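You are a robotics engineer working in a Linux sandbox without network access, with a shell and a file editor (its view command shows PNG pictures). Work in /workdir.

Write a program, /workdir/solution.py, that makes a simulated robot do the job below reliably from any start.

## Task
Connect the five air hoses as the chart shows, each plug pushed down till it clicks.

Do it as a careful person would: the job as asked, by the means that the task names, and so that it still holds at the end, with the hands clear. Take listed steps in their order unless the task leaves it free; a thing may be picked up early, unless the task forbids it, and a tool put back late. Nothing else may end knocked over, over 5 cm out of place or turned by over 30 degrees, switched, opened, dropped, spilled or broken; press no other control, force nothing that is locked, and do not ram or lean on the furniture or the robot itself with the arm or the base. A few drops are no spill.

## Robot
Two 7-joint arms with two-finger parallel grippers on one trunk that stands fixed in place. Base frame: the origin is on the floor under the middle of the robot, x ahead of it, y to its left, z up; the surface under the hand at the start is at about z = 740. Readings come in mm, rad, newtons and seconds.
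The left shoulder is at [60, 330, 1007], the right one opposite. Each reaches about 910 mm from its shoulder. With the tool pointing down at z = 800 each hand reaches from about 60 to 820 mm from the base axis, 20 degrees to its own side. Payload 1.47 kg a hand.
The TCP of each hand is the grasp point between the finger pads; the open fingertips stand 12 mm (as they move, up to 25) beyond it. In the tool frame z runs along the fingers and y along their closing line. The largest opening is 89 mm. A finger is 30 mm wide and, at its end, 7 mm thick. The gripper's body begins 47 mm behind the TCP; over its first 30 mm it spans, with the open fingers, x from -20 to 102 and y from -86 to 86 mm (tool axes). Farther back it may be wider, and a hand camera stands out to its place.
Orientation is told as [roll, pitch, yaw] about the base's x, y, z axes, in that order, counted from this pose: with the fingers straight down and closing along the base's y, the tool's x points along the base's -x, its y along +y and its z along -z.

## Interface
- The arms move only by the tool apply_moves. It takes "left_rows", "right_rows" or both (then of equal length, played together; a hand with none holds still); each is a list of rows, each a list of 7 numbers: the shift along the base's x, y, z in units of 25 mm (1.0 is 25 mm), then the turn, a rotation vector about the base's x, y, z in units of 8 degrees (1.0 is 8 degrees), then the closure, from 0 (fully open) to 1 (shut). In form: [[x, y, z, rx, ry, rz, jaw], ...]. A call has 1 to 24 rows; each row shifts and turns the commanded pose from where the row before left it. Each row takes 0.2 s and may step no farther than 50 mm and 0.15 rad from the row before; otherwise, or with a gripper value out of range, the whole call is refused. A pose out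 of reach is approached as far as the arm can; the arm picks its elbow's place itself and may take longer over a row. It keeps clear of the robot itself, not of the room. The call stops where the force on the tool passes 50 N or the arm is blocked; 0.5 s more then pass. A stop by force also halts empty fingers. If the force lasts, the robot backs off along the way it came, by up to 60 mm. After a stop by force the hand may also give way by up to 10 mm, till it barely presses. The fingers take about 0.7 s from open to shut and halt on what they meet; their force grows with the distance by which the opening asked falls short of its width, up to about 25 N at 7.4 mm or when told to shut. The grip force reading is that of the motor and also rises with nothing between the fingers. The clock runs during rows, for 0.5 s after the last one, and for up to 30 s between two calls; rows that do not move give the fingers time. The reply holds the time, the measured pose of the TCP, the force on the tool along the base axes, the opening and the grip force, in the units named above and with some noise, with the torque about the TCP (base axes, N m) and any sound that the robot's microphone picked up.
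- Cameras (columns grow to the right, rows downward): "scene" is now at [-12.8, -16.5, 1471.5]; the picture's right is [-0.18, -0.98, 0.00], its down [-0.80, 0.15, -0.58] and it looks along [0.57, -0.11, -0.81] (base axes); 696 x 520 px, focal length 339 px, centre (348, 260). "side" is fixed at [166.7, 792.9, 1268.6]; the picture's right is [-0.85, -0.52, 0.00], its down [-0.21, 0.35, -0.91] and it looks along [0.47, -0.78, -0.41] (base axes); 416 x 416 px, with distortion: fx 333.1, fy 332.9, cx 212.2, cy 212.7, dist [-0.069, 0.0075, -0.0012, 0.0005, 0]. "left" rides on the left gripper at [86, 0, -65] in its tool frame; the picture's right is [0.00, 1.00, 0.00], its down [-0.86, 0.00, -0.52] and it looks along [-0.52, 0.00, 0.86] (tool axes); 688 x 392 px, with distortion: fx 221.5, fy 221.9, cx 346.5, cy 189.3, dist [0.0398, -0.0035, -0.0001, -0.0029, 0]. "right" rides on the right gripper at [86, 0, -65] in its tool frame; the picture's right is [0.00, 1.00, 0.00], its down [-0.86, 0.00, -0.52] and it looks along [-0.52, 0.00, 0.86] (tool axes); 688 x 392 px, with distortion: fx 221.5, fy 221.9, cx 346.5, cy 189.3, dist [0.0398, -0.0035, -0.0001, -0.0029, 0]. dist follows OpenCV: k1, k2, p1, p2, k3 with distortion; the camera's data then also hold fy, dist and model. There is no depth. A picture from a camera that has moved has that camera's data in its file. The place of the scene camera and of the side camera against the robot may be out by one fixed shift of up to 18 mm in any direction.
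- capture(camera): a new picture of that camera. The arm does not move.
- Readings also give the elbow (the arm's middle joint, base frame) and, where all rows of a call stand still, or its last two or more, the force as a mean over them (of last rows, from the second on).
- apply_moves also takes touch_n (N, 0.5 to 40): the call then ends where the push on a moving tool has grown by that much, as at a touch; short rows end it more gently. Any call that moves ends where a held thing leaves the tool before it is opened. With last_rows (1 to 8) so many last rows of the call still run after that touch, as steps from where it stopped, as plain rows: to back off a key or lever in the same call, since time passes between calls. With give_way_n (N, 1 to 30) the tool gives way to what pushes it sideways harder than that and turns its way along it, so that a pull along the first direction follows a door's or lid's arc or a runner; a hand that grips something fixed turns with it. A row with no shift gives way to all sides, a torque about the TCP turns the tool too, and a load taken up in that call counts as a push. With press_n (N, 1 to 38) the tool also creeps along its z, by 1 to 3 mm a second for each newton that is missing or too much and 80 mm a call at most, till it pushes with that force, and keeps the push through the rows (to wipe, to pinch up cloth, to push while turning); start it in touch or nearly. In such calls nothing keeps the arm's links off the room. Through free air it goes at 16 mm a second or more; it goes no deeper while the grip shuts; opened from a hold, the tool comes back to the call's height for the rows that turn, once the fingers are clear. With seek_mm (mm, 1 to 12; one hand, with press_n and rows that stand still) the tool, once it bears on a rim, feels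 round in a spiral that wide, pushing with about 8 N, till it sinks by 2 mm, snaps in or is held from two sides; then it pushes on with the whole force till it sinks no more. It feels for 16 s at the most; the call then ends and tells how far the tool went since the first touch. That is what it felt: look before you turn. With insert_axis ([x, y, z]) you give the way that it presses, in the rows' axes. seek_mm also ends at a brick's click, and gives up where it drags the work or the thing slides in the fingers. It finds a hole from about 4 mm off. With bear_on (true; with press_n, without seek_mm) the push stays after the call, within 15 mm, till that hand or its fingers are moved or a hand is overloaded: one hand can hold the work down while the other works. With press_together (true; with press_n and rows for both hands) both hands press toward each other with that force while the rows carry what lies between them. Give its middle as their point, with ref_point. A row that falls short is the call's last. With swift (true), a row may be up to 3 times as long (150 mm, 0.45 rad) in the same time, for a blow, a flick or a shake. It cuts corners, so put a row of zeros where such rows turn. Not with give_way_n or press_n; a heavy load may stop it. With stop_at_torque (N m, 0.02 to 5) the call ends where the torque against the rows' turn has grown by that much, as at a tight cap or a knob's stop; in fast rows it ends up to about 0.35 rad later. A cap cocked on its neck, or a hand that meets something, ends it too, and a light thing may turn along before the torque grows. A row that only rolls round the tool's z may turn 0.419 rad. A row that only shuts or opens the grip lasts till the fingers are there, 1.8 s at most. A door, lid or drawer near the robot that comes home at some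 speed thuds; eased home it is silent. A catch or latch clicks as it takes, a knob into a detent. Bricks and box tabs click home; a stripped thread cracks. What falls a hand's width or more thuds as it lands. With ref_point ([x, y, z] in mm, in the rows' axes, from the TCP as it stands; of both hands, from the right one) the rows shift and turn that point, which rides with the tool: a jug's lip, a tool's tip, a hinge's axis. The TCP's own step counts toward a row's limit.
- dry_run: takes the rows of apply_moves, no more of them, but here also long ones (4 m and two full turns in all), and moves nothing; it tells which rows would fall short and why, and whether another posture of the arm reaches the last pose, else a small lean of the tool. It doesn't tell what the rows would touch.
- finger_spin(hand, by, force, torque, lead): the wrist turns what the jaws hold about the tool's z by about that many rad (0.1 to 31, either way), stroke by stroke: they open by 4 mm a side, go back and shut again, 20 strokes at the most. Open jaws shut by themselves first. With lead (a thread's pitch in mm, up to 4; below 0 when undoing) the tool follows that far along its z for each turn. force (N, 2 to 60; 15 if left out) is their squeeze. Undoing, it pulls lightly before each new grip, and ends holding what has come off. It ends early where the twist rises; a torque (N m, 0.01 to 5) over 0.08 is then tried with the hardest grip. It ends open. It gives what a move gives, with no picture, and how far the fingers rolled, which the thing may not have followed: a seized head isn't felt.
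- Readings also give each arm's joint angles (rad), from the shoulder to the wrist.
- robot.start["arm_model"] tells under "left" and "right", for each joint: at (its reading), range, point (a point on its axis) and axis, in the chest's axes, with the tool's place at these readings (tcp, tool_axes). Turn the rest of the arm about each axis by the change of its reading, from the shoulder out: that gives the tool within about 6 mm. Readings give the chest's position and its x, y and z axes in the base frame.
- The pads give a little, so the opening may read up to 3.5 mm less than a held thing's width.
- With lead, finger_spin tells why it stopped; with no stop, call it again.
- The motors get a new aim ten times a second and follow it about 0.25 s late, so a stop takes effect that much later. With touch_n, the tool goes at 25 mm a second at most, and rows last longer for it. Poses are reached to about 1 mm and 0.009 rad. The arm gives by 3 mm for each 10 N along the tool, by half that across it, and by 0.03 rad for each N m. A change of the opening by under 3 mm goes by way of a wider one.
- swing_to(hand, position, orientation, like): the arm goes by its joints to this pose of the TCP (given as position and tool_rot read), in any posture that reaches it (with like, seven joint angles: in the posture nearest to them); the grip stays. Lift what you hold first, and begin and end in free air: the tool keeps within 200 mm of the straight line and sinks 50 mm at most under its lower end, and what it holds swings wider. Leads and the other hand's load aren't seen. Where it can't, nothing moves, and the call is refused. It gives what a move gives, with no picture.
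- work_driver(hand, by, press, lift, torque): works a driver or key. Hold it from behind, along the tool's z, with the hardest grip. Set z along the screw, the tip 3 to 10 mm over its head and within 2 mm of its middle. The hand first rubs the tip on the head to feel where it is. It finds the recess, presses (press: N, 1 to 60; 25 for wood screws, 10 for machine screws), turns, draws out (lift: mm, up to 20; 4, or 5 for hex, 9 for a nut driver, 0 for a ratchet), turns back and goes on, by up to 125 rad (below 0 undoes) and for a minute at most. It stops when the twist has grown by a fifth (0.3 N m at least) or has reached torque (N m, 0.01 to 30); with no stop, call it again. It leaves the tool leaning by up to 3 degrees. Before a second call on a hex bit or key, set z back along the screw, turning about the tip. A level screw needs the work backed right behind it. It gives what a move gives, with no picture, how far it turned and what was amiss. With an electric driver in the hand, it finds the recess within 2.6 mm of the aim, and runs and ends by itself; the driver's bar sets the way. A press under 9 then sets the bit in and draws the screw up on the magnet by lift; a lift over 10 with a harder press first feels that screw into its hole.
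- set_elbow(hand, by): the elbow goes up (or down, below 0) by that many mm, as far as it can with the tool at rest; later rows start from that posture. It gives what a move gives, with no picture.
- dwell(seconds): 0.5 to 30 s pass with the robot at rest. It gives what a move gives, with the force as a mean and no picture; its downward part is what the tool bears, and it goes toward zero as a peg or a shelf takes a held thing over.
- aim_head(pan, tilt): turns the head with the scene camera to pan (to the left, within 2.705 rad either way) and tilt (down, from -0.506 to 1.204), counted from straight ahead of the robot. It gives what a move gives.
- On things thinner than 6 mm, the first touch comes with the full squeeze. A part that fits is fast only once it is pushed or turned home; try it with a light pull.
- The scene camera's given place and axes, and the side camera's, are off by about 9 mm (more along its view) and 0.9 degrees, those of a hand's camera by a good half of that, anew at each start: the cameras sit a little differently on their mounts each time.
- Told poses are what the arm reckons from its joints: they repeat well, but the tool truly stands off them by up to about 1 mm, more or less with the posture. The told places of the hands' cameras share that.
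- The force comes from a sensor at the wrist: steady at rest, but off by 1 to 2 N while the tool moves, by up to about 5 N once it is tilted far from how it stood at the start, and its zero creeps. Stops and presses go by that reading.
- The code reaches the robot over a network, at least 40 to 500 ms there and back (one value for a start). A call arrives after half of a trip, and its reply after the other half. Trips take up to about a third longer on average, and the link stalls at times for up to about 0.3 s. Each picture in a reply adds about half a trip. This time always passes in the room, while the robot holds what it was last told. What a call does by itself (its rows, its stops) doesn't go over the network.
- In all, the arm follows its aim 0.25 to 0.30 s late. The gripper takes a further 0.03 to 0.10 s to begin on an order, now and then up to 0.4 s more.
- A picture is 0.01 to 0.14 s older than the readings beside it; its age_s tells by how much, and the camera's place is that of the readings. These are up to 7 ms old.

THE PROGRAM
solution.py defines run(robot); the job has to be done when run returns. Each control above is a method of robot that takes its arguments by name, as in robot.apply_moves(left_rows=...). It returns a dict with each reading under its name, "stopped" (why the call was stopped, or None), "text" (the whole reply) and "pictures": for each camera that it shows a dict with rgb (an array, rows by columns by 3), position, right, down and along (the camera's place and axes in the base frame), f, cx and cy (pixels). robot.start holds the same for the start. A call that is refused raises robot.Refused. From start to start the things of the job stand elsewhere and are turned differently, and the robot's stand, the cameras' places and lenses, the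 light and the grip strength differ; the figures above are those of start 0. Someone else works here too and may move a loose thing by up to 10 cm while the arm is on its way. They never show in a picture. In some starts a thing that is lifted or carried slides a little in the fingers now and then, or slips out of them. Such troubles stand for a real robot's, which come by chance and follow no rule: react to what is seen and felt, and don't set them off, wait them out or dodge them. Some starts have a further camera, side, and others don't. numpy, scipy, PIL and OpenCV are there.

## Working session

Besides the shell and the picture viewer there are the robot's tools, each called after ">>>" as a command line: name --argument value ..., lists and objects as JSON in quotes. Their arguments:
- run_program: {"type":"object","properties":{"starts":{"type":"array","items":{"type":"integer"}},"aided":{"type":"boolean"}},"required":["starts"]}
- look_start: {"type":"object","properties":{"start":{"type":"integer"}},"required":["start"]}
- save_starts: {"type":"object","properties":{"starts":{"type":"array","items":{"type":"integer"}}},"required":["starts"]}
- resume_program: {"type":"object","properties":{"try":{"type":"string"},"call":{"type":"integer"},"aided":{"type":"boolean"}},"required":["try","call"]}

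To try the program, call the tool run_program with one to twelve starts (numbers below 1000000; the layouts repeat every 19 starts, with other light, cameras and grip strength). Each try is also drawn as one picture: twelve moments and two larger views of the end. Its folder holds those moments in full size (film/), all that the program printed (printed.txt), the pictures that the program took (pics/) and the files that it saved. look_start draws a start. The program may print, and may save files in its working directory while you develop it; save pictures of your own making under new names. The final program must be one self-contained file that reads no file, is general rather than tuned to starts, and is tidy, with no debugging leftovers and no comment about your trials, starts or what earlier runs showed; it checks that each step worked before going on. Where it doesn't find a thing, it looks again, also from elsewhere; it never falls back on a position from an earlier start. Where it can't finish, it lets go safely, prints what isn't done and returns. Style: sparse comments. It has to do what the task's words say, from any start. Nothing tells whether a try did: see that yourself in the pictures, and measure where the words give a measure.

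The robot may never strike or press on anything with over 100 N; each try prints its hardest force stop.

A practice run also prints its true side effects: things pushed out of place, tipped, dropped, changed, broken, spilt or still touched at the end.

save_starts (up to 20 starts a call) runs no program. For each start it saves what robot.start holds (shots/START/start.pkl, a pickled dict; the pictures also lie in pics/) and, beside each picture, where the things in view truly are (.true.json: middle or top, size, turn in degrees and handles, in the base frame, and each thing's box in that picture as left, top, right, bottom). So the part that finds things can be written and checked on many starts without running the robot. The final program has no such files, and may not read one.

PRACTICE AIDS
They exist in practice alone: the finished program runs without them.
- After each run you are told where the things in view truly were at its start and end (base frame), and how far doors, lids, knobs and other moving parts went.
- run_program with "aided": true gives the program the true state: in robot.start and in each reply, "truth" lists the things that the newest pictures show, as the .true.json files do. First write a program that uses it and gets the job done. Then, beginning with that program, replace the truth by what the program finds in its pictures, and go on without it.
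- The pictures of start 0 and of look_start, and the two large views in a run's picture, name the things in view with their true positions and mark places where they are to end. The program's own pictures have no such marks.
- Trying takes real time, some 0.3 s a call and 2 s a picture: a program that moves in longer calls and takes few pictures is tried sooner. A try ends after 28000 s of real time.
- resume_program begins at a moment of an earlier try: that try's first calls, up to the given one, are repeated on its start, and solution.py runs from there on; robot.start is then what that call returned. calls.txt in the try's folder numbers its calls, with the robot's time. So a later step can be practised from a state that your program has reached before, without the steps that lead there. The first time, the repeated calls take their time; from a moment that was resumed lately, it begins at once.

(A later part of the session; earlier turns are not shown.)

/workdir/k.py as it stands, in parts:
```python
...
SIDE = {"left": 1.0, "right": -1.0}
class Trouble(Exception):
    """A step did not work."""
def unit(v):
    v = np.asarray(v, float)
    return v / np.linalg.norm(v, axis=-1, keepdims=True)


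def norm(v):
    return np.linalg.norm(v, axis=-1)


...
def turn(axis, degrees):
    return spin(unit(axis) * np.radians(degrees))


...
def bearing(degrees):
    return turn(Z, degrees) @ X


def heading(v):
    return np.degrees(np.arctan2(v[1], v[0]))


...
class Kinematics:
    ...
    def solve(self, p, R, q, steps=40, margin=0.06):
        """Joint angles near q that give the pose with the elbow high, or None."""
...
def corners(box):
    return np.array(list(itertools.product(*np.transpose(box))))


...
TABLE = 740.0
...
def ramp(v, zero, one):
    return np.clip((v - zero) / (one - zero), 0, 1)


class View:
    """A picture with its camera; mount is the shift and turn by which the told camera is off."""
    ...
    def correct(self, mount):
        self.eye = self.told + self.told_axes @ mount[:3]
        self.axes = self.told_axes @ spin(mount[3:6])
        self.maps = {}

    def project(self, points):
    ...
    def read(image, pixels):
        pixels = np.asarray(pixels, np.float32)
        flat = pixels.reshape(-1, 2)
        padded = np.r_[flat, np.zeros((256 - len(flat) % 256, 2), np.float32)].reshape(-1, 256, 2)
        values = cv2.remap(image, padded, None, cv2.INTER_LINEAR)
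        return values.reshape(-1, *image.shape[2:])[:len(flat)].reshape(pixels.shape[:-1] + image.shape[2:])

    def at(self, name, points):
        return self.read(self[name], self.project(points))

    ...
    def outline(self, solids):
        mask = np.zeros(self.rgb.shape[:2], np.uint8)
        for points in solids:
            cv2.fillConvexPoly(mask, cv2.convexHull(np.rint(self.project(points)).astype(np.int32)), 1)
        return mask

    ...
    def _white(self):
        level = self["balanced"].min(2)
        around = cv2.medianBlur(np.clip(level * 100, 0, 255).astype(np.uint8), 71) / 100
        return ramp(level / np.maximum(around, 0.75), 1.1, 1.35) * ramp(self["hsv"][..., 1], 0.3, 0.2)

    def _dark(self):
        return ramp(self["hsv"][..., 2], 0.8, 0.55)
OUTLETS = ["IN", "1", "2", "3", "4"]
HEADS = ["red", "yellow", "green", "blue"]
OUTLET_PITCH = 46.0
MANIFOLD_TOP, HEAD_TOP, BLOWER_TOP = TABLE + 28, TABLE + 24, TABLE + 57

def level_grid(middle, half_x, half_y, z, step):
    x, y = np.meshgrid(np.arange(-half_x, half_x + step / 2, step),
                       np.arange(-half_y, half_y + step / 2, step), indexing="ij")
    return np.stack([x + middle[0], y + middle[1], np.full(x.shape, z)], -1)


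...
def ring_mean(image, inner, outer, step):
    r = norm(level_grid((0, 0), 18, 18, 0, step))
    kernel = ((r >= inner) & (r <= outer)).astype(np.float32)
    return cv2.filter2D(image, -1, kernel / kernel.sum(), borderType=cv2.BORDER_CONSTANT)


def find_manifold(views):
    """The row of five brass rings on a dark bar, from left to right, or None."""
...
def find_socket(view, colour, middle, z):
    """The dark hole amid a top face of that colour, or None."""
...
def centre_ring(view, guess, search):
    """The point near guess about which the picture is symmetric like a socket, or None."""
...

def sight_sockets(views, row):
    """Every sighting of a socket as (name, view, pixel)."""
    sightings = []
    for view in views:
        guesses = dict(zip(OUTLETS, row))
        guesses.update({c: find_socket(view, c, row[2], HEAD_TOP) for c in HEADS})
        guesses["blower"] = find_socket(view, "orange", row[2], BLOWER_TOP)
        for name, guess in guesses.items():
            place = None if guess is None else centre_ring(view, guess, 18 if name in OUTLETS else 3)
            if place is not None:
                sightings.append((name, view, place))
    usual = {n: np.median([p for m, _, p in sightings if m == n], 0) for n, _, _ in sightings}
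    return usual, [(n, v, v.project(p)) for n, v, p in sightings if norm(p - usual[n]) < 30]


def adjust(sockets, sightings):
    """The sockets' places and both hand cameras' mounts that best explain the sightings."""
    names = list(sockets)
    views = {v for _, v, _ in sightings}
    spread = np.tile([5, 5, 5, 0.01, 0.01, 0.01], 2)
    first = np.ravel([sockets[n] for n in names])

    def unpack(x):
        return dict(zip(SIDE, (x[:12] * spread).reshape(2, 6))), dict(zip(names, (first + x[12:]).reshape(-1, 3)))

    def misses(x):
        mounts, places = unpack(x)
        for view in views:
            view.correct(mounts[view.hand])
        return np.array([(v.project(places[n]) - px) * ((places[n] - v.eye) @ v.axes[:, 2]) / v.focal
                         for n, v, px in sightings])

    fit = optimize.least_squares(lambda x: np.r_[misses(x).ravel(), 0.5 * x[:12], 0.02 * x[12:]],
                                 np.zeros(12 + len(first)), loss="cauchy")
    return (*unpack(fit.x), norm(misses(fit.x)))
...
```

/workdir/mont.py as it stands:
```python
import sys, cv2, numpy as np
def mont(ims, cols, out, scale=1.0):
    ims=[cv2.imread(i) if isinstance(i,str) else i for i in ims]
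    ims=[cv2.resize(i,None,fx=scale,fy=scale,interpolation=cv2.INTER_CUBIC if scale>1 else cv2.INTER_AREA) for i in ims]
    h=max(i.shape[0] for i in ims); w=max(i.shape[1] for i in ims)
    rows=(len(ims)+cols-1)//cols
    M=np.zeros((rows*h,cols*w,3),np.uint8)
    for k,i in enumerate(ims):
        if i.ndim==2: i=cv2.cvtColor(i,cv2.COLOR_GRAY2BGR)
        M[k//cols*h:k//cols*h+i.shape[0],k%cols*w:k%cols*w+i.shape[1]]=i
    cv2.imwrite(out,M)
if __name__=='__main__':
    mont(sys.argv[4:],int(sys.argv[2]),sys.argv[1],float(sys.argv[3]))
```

View /workdir/v/a.png

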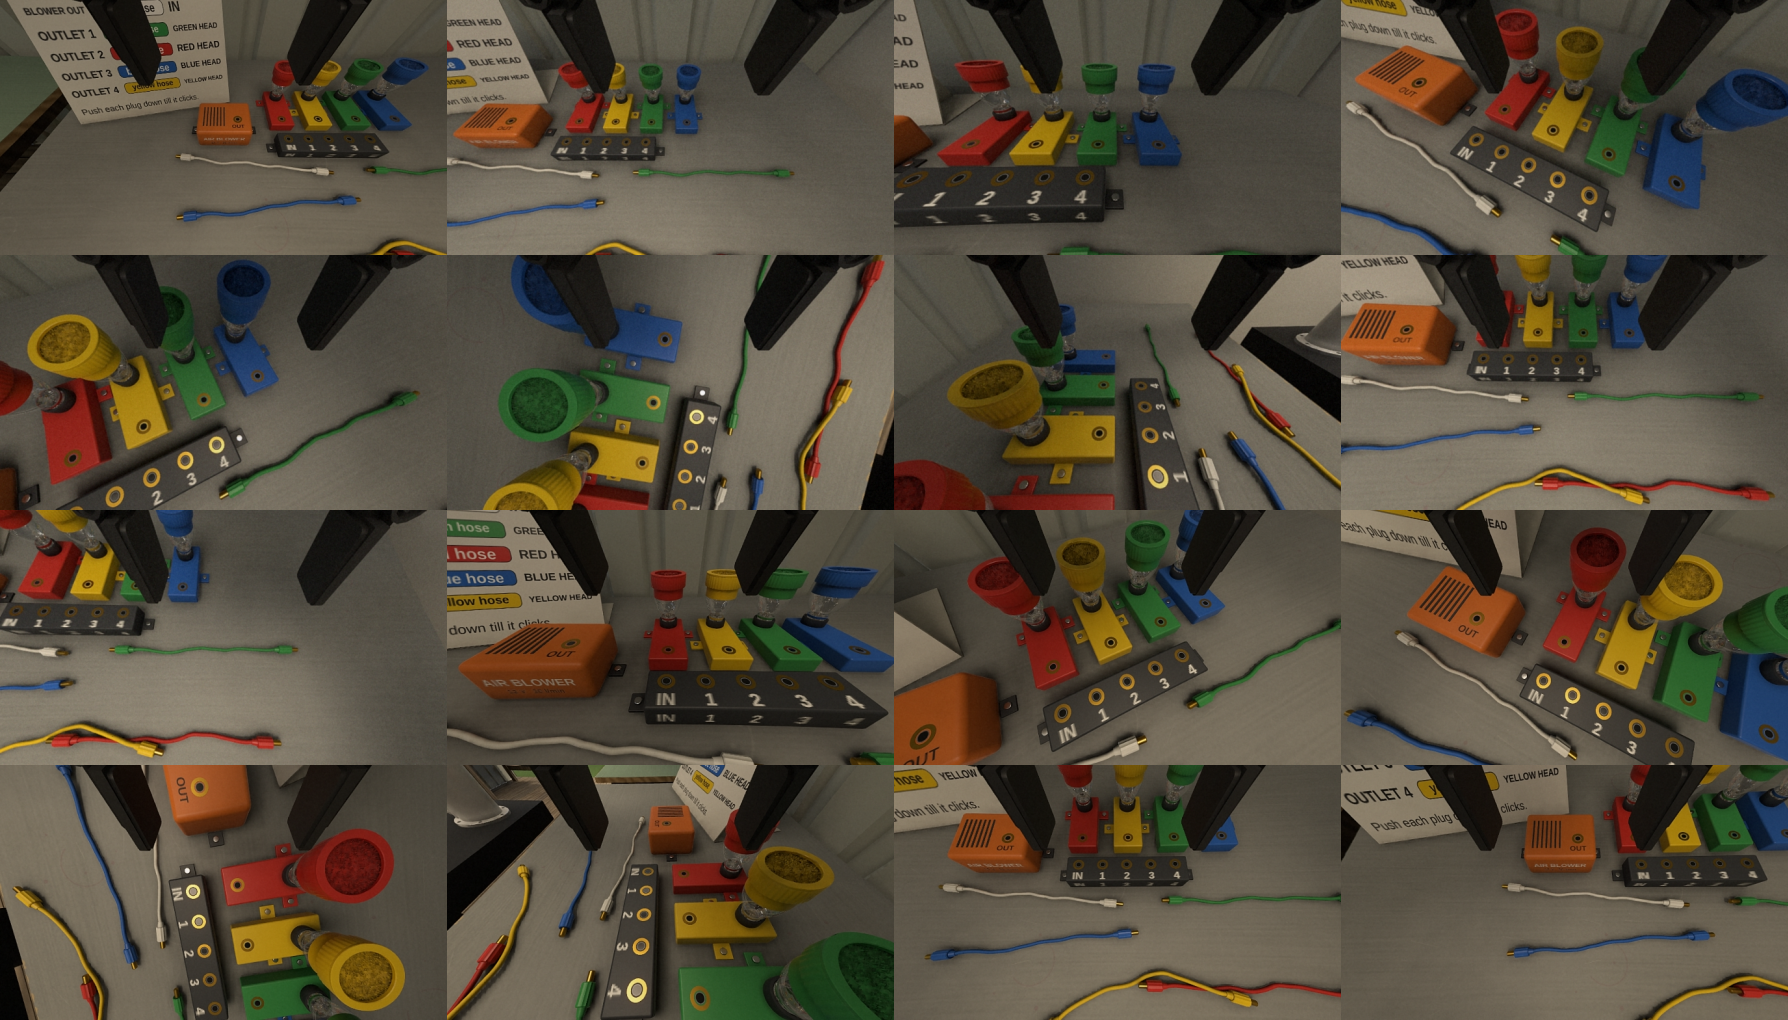

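```bash
cd /workdir; python3 - <<'E'
s=open('src/e_sock.py').read()
a=s.index('def sight_sockets'); b=s.index('def adjust')
s=s[:a]+s[b:]+'''

def calibrate(views, middle):
    """Mounts and sockets: first by the sockets that a colour tells apart, then by all ten."""
    found = {}
    for name, colour, z in [(c, c, HEAD_TOP) for c in HEADS] + [("blower", "orange", BLOWER_TOP)]:
        for view in views:
            guess = find_socket(view, colour, middle, z)
            place = None if guess is None else centre_ring(view, guess, 3)
            if place is not None:
                found.setdefault(name, []).append((view, place))
    sockets = {n: np.median([p for _, p in seen], 0) for n, seen in found.items() if len(seen) >= 3}
    if len(sockets) < 5:
        raise Trouble("the sockets of the heads and the blower were not all found")
    _, sockets, _ = adjust(sockets, [(n, v, v.project(p)) for n in sockets for v, p in found[n]
                                     if norm(p - sockets[n]) < 45])
    row = find_manifold(views)
    if row is None:
        raise Trouble("the manifold was not found")
    sockets.update(zip(OUTLETS, row))
    for search in (8, 2):
        places = [(n, v, centre_ring(v, sockets[n], search)) for n in sockets for v in views]
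        sightings = [(n, v, v.project(p)) for n, v, p in places if p is not None]
        mounts, sockets, misses = adjust(sockets, sightings)
    good = [key for (n, v, _), miss in zip(sightings, misses) if miss < 1.5 for key in (n, v.hand)]
    if min(map(good.count, sockets)) < 3 or min(map(good.count, SIDE)) < 15:
        raise Trouble("the sockets were not seen well enough")
    return mounts, sockets
'''
s=s.replace("TABLE + 28, TABLE + 24, TABLE + 57","TABLE + 30, TABLE + 24, TABLE + 58").replace("[5, 5, 5, 0.01","[6, 6, 10, 0.01")
open('src/e_sock.py','w').write(s)
E
cat > src/f_plug.py <<'E'
COLOURS = HEADS + ["white"]
# Stretches along a plug's axis from the middle of its body, as (from, radius, to, radius).
PIN, BODY, COLLAR, STUB = (12, 3.2, 24, 3.0), (-12, 7.9, 12, 7.9), (-21, 4.2, -12, 5.2), (-34, 3.2, -21, 3.2)
CIRCLE = np.array([[np.cos(t), np.sin(t)] for t in np.linspace(0, 2 * np.pi, 16, endpoint=False)])


class Plug:
    """The middle of a plug's body, the way its pin points, and how well that matches the pictures."""

    def __init__(self, middle, axis, match=0.0):
        self.middle, self.axis, self.match = np.array(middle, float), unit(axis), match

    def across(self):
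        side = unit(np.cross(Z if abs(self.axis[2]) < 0.95 else X, self.axis))
        return np.array([side, np.cross(self.axis, side)])

    def solid(self, part, grow=0.0):
        ring = CIRCLE @ self.across()
        return self.middle + np.r_[(part[0] - grow) * self.axis + (part[1] + grow) * ring,
                                   (part[2] + grow) * self.axis + (part[3] + grow) * ring]

    def lowest(self):
        return np.r_[self.solid(PIN), self.solid(BODY)][:, 2].min()

    def nudged(self, x):
        return Plug(self.middle + x[:3], self.axis + x[3:] @ self.across() / 20)


def plug_layers(view, colour):
    """Per pixel: looks like the hose, looks like brass, and is not hidden by anything else."""
    if ("plug", colour) not in view.maps:
        others = sum(view[c] for c in COLOURS if c not in (colour, "yellow"))
        free = view["clear"] * (1 - cv2.dilate(np.clip(others, 0, 1), None))
        view.maps["plug", colour] = np.dstack([view[colour], view["yellow"], free])
    return view.maps["plug", colour]


class Window:
    """The part of one picture around a plug, to compare with a drawing of it."""

    def __init__(self, view, colour, plug):
        self.view, self.alike = view, colour == "yellow"
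        near = view.outline([plug.solid((-20, 8, 24, 6), 7)])
        x, y, w, h = cv2.boundingRect(near)
        self.origin, self.size = np.array([x, y]), (w, h)
        layers = plug_layers(view, colour)[y:y + h, x:x + w]
        self.seen = layers[..., :2]
        front = view.outline([plug.solid(PIN, 6)])
        self.weight = np.dstack([near, near * front * (not self.alike)])[y:y + h, x:x + w] * layers[..., 2:]
        self.useful = view.at("clear", plug.middle + np.outer([-14, -7, 0, 7, 14, 22], plug.axis)).mean() > 0.8

    def draw(self, plug):
        w, h = self.size
        body, pin = np.zeros((2, 4 * h, 4 * w), np.uint8)
        for part in (PIN, BODY, COLLAR, STUB):
            pixels = ((self.view.project(plug.solid(part)) - self.origin + 0.5) * 4 - 0.5) * 16
            cv2.fillConvexPoly(pin if part is PIN and not self.alike else body,
                               cv2.convexHull(np.rint(pixels).astype(np.int32)), 255, cv2.LINE_8, 4)
        if (self.view.eye - plug.middle) @ plug.axis > PIN[0]:
            body = cv2.subtract(body, pin)
        else:
            pin = cv2.subtract(pin, body)
        small = cv2.resize(cv2.merge([body, pin]), self.size, interpolation=cv2.INTER_AREA)
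        return cv2.GaussianBlur(small / np.float32(255), (0, 0), 0.7)

    def difference(self, plug, blur):
        return cv2.GaussianBlur((self.draw(plug) - self.seen) * self.weight, (0, 0), blur).ravel()

    def match(self, plug):
        drawn, seen = self.draw(plug) * self.weight, self.seen * self.weight
        return 2 * (drawn * seen).sum() / ((drawn ** 2).sum() + (seen ** 2).sum() + 1)


def fit_plug(views, colour, plug, prior=None):
    """Move a guessed plug till its outline fits in all views."""
    first = plug

    def resting(p):
        gap = p.lowest() - TABLE
        return [2 * min(gap, 0) + 1.5 * np.tanh(gap / 2), *(0.03 * (p.middle - first.middle)), *(p.axis - first.axis)]

    for blur in (2.0, 1.0, 0.7):
        windows = [w for w in (Window(v, colour, plug) for v in views) if w.useful]
        if not windows:
            return Plug(plug.middle, plug.axis)

        def residual(p):
            return np.concatenate([w.difference(p, blur) for w in windows] + [(prior or resting)(p)])

        r = residual(plug)
        for _ in range(4):
            J = np.transpose([residual(plug.nudged(d)) - residual(plug.nudged(-d)) for d in 0.7 * np.eye(5)]) / 1.4
            step = -np.linalg.solve(J.T @ J + 0.01 * np.eye(5), J.T @ r)
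            trials = [plug.nudged(step * k * min(1, 6 / (norm(step) + 1e-9))) for k in (0, 0.4, 1)]
            plug, r = min(((p, residual(p)) for p in trials), key=lambda t: t[1] @ t[1])
            if norm(step) < 0.1 or plug is trials[0]:
                break
    plug.match = np.mean([w.match(plug) for w in windows])
    return plug


def likely_axis(views, colour, middle):
    """The way a plug at middle would point, by a few telling spots around it."""
    axes = np.array([turn(Z, h) @ turn(Y, dip) @ X for dip in (0, 18, 40, 70, -20) for h in range(0, 360, 10)])
    spots = [(s, w, 0, 1.0) for s in (-8, 0, 8) for w in (-5, 5)] + [(s, 0, 0, 1.0) for s in (-17, -24, -31)]
    spots += [(s, w, 0, -0.7) for s, v in ((-20, 9), (-6, 12), (6, 12), (18, 8)) for w in (-v, v)]
    spots += [(16, 0, 1, 1.5), (20, 0, 1, 1.5), (31, 0, 0, -1.5), (37, 0, 0, -1.0)]
    along, aside, layer, weight = np.transpose(spots)
    score = 0
    for view in views:
        side = unit(np.cross(axes, view.eye - middle))
        points = middle + axes[:, None] * along[:, None] + side[:, None] * aside[:, None]
        seen = view.read(plug_layers(view, colour), view.project(points))
        score = score + ((np.where(layer > 0, seen[..., 1], seen[..., 0]) - 0.5) * seen[..., 2]) @ weight
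    score = score / len(views) - abs(axes[:, 2])
    return Plug(middle, axes[score.argmax()], score.max())


def find_plugs(views, colour, middle, half_x, half_y, allowed=None, most=2):
    """The plugs of one colour about middle, the best match first."""
    step, grids, blobs = 2.5, [], []
    for height in (8, 14, 21, 29, 38, 50, 66):
        grid = level_grid(middle, half_x, half_y, TABLE + height, step)
        seen = [v.read(plug_layers(v, colour), v.project(grid)) for v in views]
        paint = sum(s[..., 0] * s[..., 2] for s in seen) / np.maximum(sum(s[..., 2] for s in seen), 0.7)
        grids.append(grid)
        blobs.append(ring_mean(paint ** 2, 0, 8, step) - ring_mean(paint, 15, 19, step) - height / 400)
    grids, blobs = np.array(grids), np.array(blobs)
    peaks = (blobs == ndimage.maximum_filter(blobs, (3, 7, 7))) & (blobs > 0.3)
    places = [p for p in grids[peaks][np.argsort(-blobs[peaks])] if allowed is None or allowed(p)]
    guesses = sorted((likely_axis(views, colour, p) for p in places[:20]), key=lambda p: -p.match)
    tried, plugs = [], []
    for guess in guesses:
        if len(tried) < most + 2 and all(norm(guess.middle - p.middle) > 14 for p in tried):
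            tried.append(fit_plug(views, colour, guess))
    for plug in sorted(tried, key=lambda p: -p.match):
        if plug.match > 0.8 and all(norm(plug.middle - p.middle) > 25 for p in plugs):
            plugs.append(plug)
    return plugs[:most]
E
cat src/[a-h]_* > k.py
cat > t1.py <<'E'
from k import *
import pickle,time,sys,json
from mont import *
np.set_printoptions(precision=1,suppress=True,linewidth=200)
for s in (12,13,18,9):
    log=pickle.load(open(f'runs/005_start{s}/log.pkl','rb'))
    V=[View(p,np.zeros(6),h,t,w) for p,h,t,w in log]
    t=time.time();row=find_manifold(V[:2]);t1=time.time()
    vs=V[0:7]+V[9:14]
    m,pl=calibrate(vs,row[2])
    print(s,round(time.time()-t1,1),{h:(m[h][:3],np.degrees(m[h][3:])) for h in m})
    print(pl['2'],' '.join(f'{n}{pl[n]-pl["2"]}' for n in ('red','blue','blower','IN')))
    for v in V[:16]: v.correct(m[v.hand])
    T=json.load(open(f'shots/{s}/pics/000_side.true.json'))['things']
    t=time.time()
    for c in COLOURS:
        ps=find_plugs([V[i] for i in (7,8,14,15)],c,pl['2']-[130,0,0],180,500,most=3)
        o=c
        for p in ps:
            e=min((p.middle-t['centre'] for t in T if t['name']==c+' hose plug'),key=norm)
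            o+=f' | {e} h{heading(p.axis):.0f} d{np.degrees(np.arcsin(-p.axis[2])):.0f} m{p.match:.2f}'
        print('  ',o)
    print(time.time()-t)
E
python3 t1.py
```

```text
12 8.3 {'left': (array([ 1.2, -4.5, 12. ]), array([ 0.7,  0.2, -0.2])), 'right': (array([ 7.7,  0.2, 14.5]), array([ 0.3, -0.5, -0.7]))}
[577.3 -50.7 772.9] red[66.7 90.  -5.8] blue[  67.4 -194.4   -5.8] blower[ 36.6 213.1  27.9] IN[-0.2 91.9  0. ]
   red | [ 1.   2.4 -0.2] h-90 d-3 m0.97 | [-0.1 -4.   0.8] h91 d3 m0.87
   yellow | [0.6 0.7 0. ] h-103 d0 m0.98 | [ 22.3 142.9  -0.6] h110 d-1 m0.81
   green | [ 0.7  2.6 -0.4] h-89 d-1 m0.95 | [-0.1 -3.5  0.7] h90 d3 m0.93
   blue | [-1.2 -4.2  0.4] h97 d-5 m0.97 | [-0.7  2.6  0.7] h-84 d1 m0.96
   white | [-0.8  2.4  1.7] h-94 d3 m0.92 | [-1.4 -2.8  0.9] h84 d1 m0.88
6.9311957359313965
13 9.2 {'left': (array([ 4.6,  7.3, 11.5]), array([0.1, 0.6, 0.1])), 'right': (array([ 6.6,  6.9, -1. ]), array([-0. , -0.2,  0.1]))}
[628.7   0.8 772.9] red[67.3 90.  -5.9] blue[  66.5 -194.6   -6.3] blower[ 37.6 213.4  28. ] IN[ 0.1 92.   0.3]
   red | [0.8 5.2 0.2] h-94 d-4 m0.97 | [ 0.6 -2.4  1.4] h86 d4 m0.96
   yellow | [ 1.4 -2.2  1.5] h90 d1 m0.98 | [0.6 4.5 0.6] h-90 d-3 m0.98
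   green | [ 0.6  3.8 -0.4] h-88 d-0 m0.93 | [ 0.9 -2.5  0.6] h92 d-0 m0.93
   blue | [ 1.4 -2.2  0.6] h93 d-5 m0.97 | [1.5 4.4 1.5] h-88 d3 m0.96
   white | [0.4 4.1 2.2] h-93 d4 m0.93 | [ 1.1 -0.6  0.5] h84 d3 m0.89
7.006352663040161
18 9.4 {'left': (array([-0.4,  5.7, -6.4]), array([-0.2,  0.1, -0.5])), 'right': (array([ -5.4,   7.9, -11.2]), array([ 0. , -0.1, -0.6]))}
[677.4 -99.8 772.9] red[67.2 89.7 -6.6] blue[  67.9 -195.8   -7.3] blower[ 36.9 212.5  27.6] IN[-0.3 91.4  0.3]
   red | [-0.8  4.5  1.1] h-80 d-7 m0.97 | [ 1.3 -2.6  0.7] h101 d4 m0.95
   yellow | [-1.   3.6  0.8] h-75 d-5 m0.96 | [ 0.8 -1.8  0.3] h105 d-2 m0.95
   green | [ 1.5  4.1 -1.1] h-93 d-2 m0.93 | [-0.4 -2.7  0.2] h89 d0 m0.90
   blue | [ 1.1 -3.6  0.9] h101 d-7 m0.97 | [-0.7  3.5 -0. ] h-79 d-1 m0.94
   white | [-1.7 -2.2  0.5] h78 d7 m0.84 | [-0.5  3.9  1. ] h-101 d7 m0.80
6.463976860046387
9 9.0 {'left': (array([ -1.7,  -1.2, -15.6]), array([-0. ,  0.3, -0.7])), 'right': (array([-1.6,  1.5,  0.7]), array([-0.3, -0.4, -0.4]))}
[677.6 100.5 773.8] red[67.  90.1 -5.8] blue[  67.6 -195.3   -5.9] blower[ 36.5 212.8  28.2] IN[-0.2 92.   0. ]
   red | [0.4 3.  0.8] h-89 d-4 m0.99 | [-0.  -2.8  2.8] h90 d10 m0.94
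   yellow | [1.4 2.6 1.1] h-104 d-0 m0.98 | [-1.9 -3.1  1.9] h68 d-0 m0.97
   green | [ 0.3  2.7 -0.1] h-87 d-2 m0.94 | [ 0.6 -2.3  0.1] h93 d-2 m0.92
   blue | [-0.3 -1.8  0.5] h95 d-4 m0.97 | [-1.9  3.4  1.6] h-59 d10 m0.96
   white | [-0.5  4.1  2.9] h-91 d2 m0.94 | [ 0.1 -0.5 -0.1] h88 d-0 m0.92
6.415558576583862
```

```bash
cd /workdir; sed -i 's/TABLE + 30, TABLE + 24, TABLE + 58/TABLE + 33, TABLE + 27, TABLE + 61/' src/e_sock.py; cat src/[a-h]_* > k.py
cat > t1.py <<'E'
import k
from k import *
import pickle
from mont import *
np.set_printoptions(precision=1,suppress=True,linewidth=200)
ims=[]
for f,c,a in (('runs/002_start0/plug.pkl',(454,-52,748),93.3),('runs/002_start0/plug.pkl',(375,-107,748),-109),('runs/004_start0/a0.pkl',(551,-37,748),-92),('runs/002_start0/plug.pkl',(551,-37,748),-92),('runs/003_start0/a1.pkl',(513,-175,748),90),('runs/004_start0/a0.pkl',(454,-52,748),93.3)):
    v=View(list(pickle.load(open(f,'rb'))['pictures'].values())[0],np.zeros(6))
    s,w=np.meshgrid(np.arange(-35,30,.1),np.arange(-13,13,.1))
    P=np.array(c)+s[...,None]*bearing(a)+w[...,None]*bearing(a+90)
    im=np.clip(cv2.remap(v.rgb,v.project(P).astype(np.float32),None,cv2.INTER_CUBIC)*1.2,0,255).astype(np.uint8)[:,:,::-1].copy()
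    for x in range(0,650,50): cv2.line(im,(x,0),(x,30 if x==350 else 12),(255,0,255))
    ims.append(im)
mont(ims,2,'v/a.png')
E
python3 t1.py
```

```text
(no output)
```

View /workdir/v/a.png

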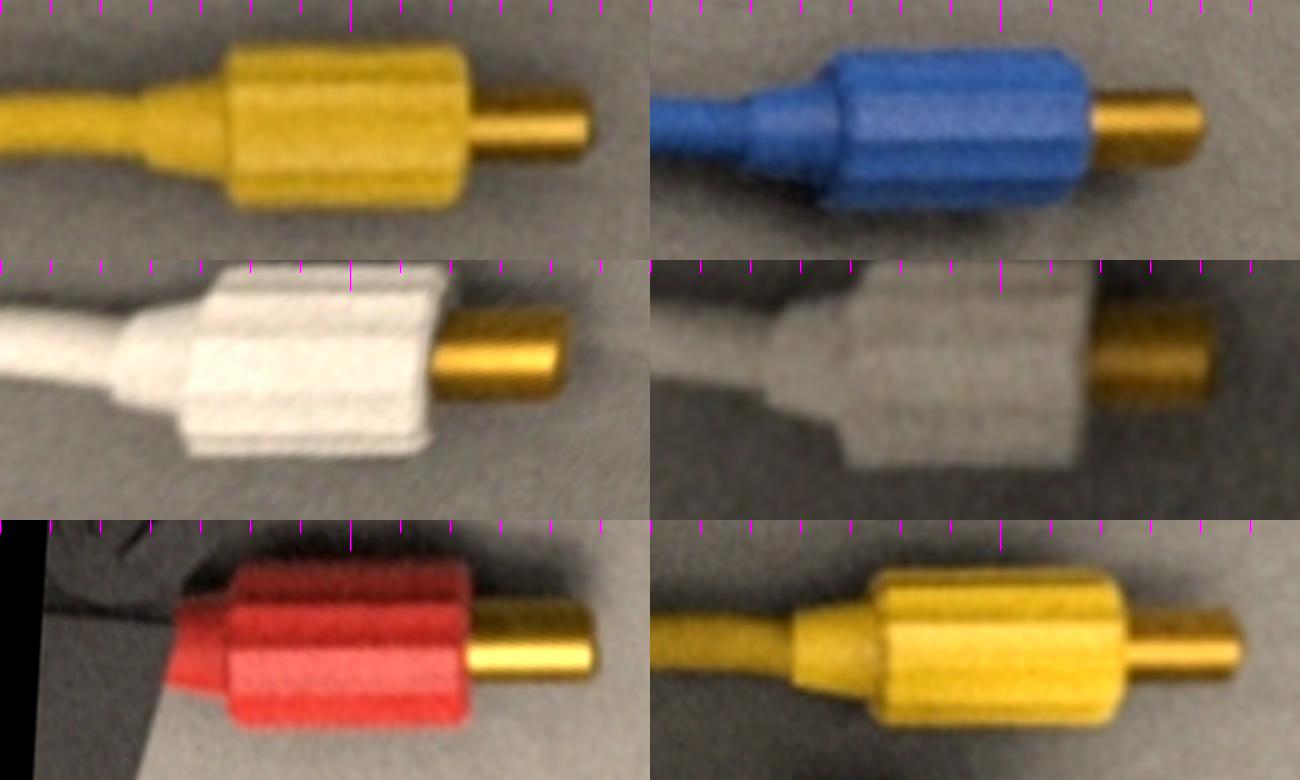

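```bash
cd /workdir; python3 - <<'E'
s=open('src/f_plug.py').read()
s=s.replace("(12, 3.2, 24, 3.0), (-12, 7.9, 12, 7.9), (-21, 4.2, -12, 5.2), (-34, 3.2, -21, 3.2)","(12, 3.7, 25, 3.4), (-12, 7.9, 12, 7.9), (-20, 3.8, -12, 5.5), (-33, 3.0, -20, 3.0)")
s=s.replace("""        self.seen = layers[..., :2]
""","""        self.seen = layers[..., :2].copy()
        body = view.outline([plug.solid(BODY)])[y:y + h, x:x + w] > 0
        if colour == "white" and body.any():
            level = view["balanced"][y:y + h, x:x + w].min(2)
            self.seen[..., 0] *= ramp(level / (np.percentile(level[body], 75) + 1e-3), 0.5, 0.68)
""")
open('src/f_plug.py','w').write(s)
s=open('src/d_view.py').read()
a=s.index("        around = cv2.medianBlur"); b=s.index("    def _dark")
s=s[:a]+'''        filled = cv2.morphologyEx(level, cv2.MORPH_CLOSE, np.ones((5, 5)))
        around = cv2.morphologyEx(filled, cv2.MORPH_OPEN, cv2.getStructuringElement(cv2.MORPH_ELLIPSE, (43, 43)))
        return ramp(level / np.maximum(around, 0.4), 1.08, 1.33) * ramp(self["hsv"][..., 1], 0.3, 0.2)

'''+s[b:]
open('src/d_view.py','w').write(s)
E
cat > src/g_bench.py <<'E'
class Bench:
    """The fixed things, in axes that run from the manifold to the heads, to the left, and up."""

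    def __init__(self, sockets):
        self.sockets = sockets
        left = unit((sockets["IN"] - sockets["4"]) * [1, 1, 0])
        self.axes = np.array([np.cross(left, Z), left, Z]).T
        self.origin = np.r_[sockets["2"][:2], TABLE]
        self.front = heading(-self.axes[:, 0])
        self.boxes = [self.box("2", (-35, 15), (-112, 112), 0), self.box("2", (-22, 2), (-135, 135), -27),
                      self.box("blower", (-48, 46), (-46, 92), 0)]
        for head in HEADS:
            self.boxes += [self.box(head, (-23, 102), (-28, 28), 0), self.box(head, (47, 109), (-31, 31), 84)]

    def local(self, points):
        return (points - self.origin) @ self.axes

    def world(self, *local):
        return self.origin + self.axes @ local

    def box(self, socket, deep, wide, above):
        u, v, z = self.local(self.sockets[socket])
        return (u + deep[0], v + wide[0], -50), (u + deep[1], v + wide[1], z + above)
E
cat src/[a-h]_* > k.py
cat > t1.py <<'E'
from k import *
import pickle
from mont import *
log=pickle.load(open(f'runs/005_start12/log.pkl','rb'))
V=[View(p,np.zeros(6),h,t,w) for p,h,t,w in log]
m,pl=calibrate(V[0:7]+V[9:14],find_manifold(V[:2])[2]); B=Bench(pl)
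ims=[]
for i in (2,5,9,12):
    v=V[i]; im=np.clip(v.rgb[:,:,::-1]*1.4,0,255).astype(np.uint8).copy()
    for b in B.boxes:
        b=np.array(b);b[0,2]=0;c=corners(b);px=np.rint(v.project(B.origin+c@B.axes.T)).astype(int)
        for a in range(8):
            for d in (1,2,4):
                if not a&d: cv2.line(im,tuple(px[a]),tuple(px[a|d]),(255,0,255))
    ims.append(im[::-1,::-1])
mont(ims,2,'v/a.png')
E
python3 t1.py
```

```text
(no output)
```

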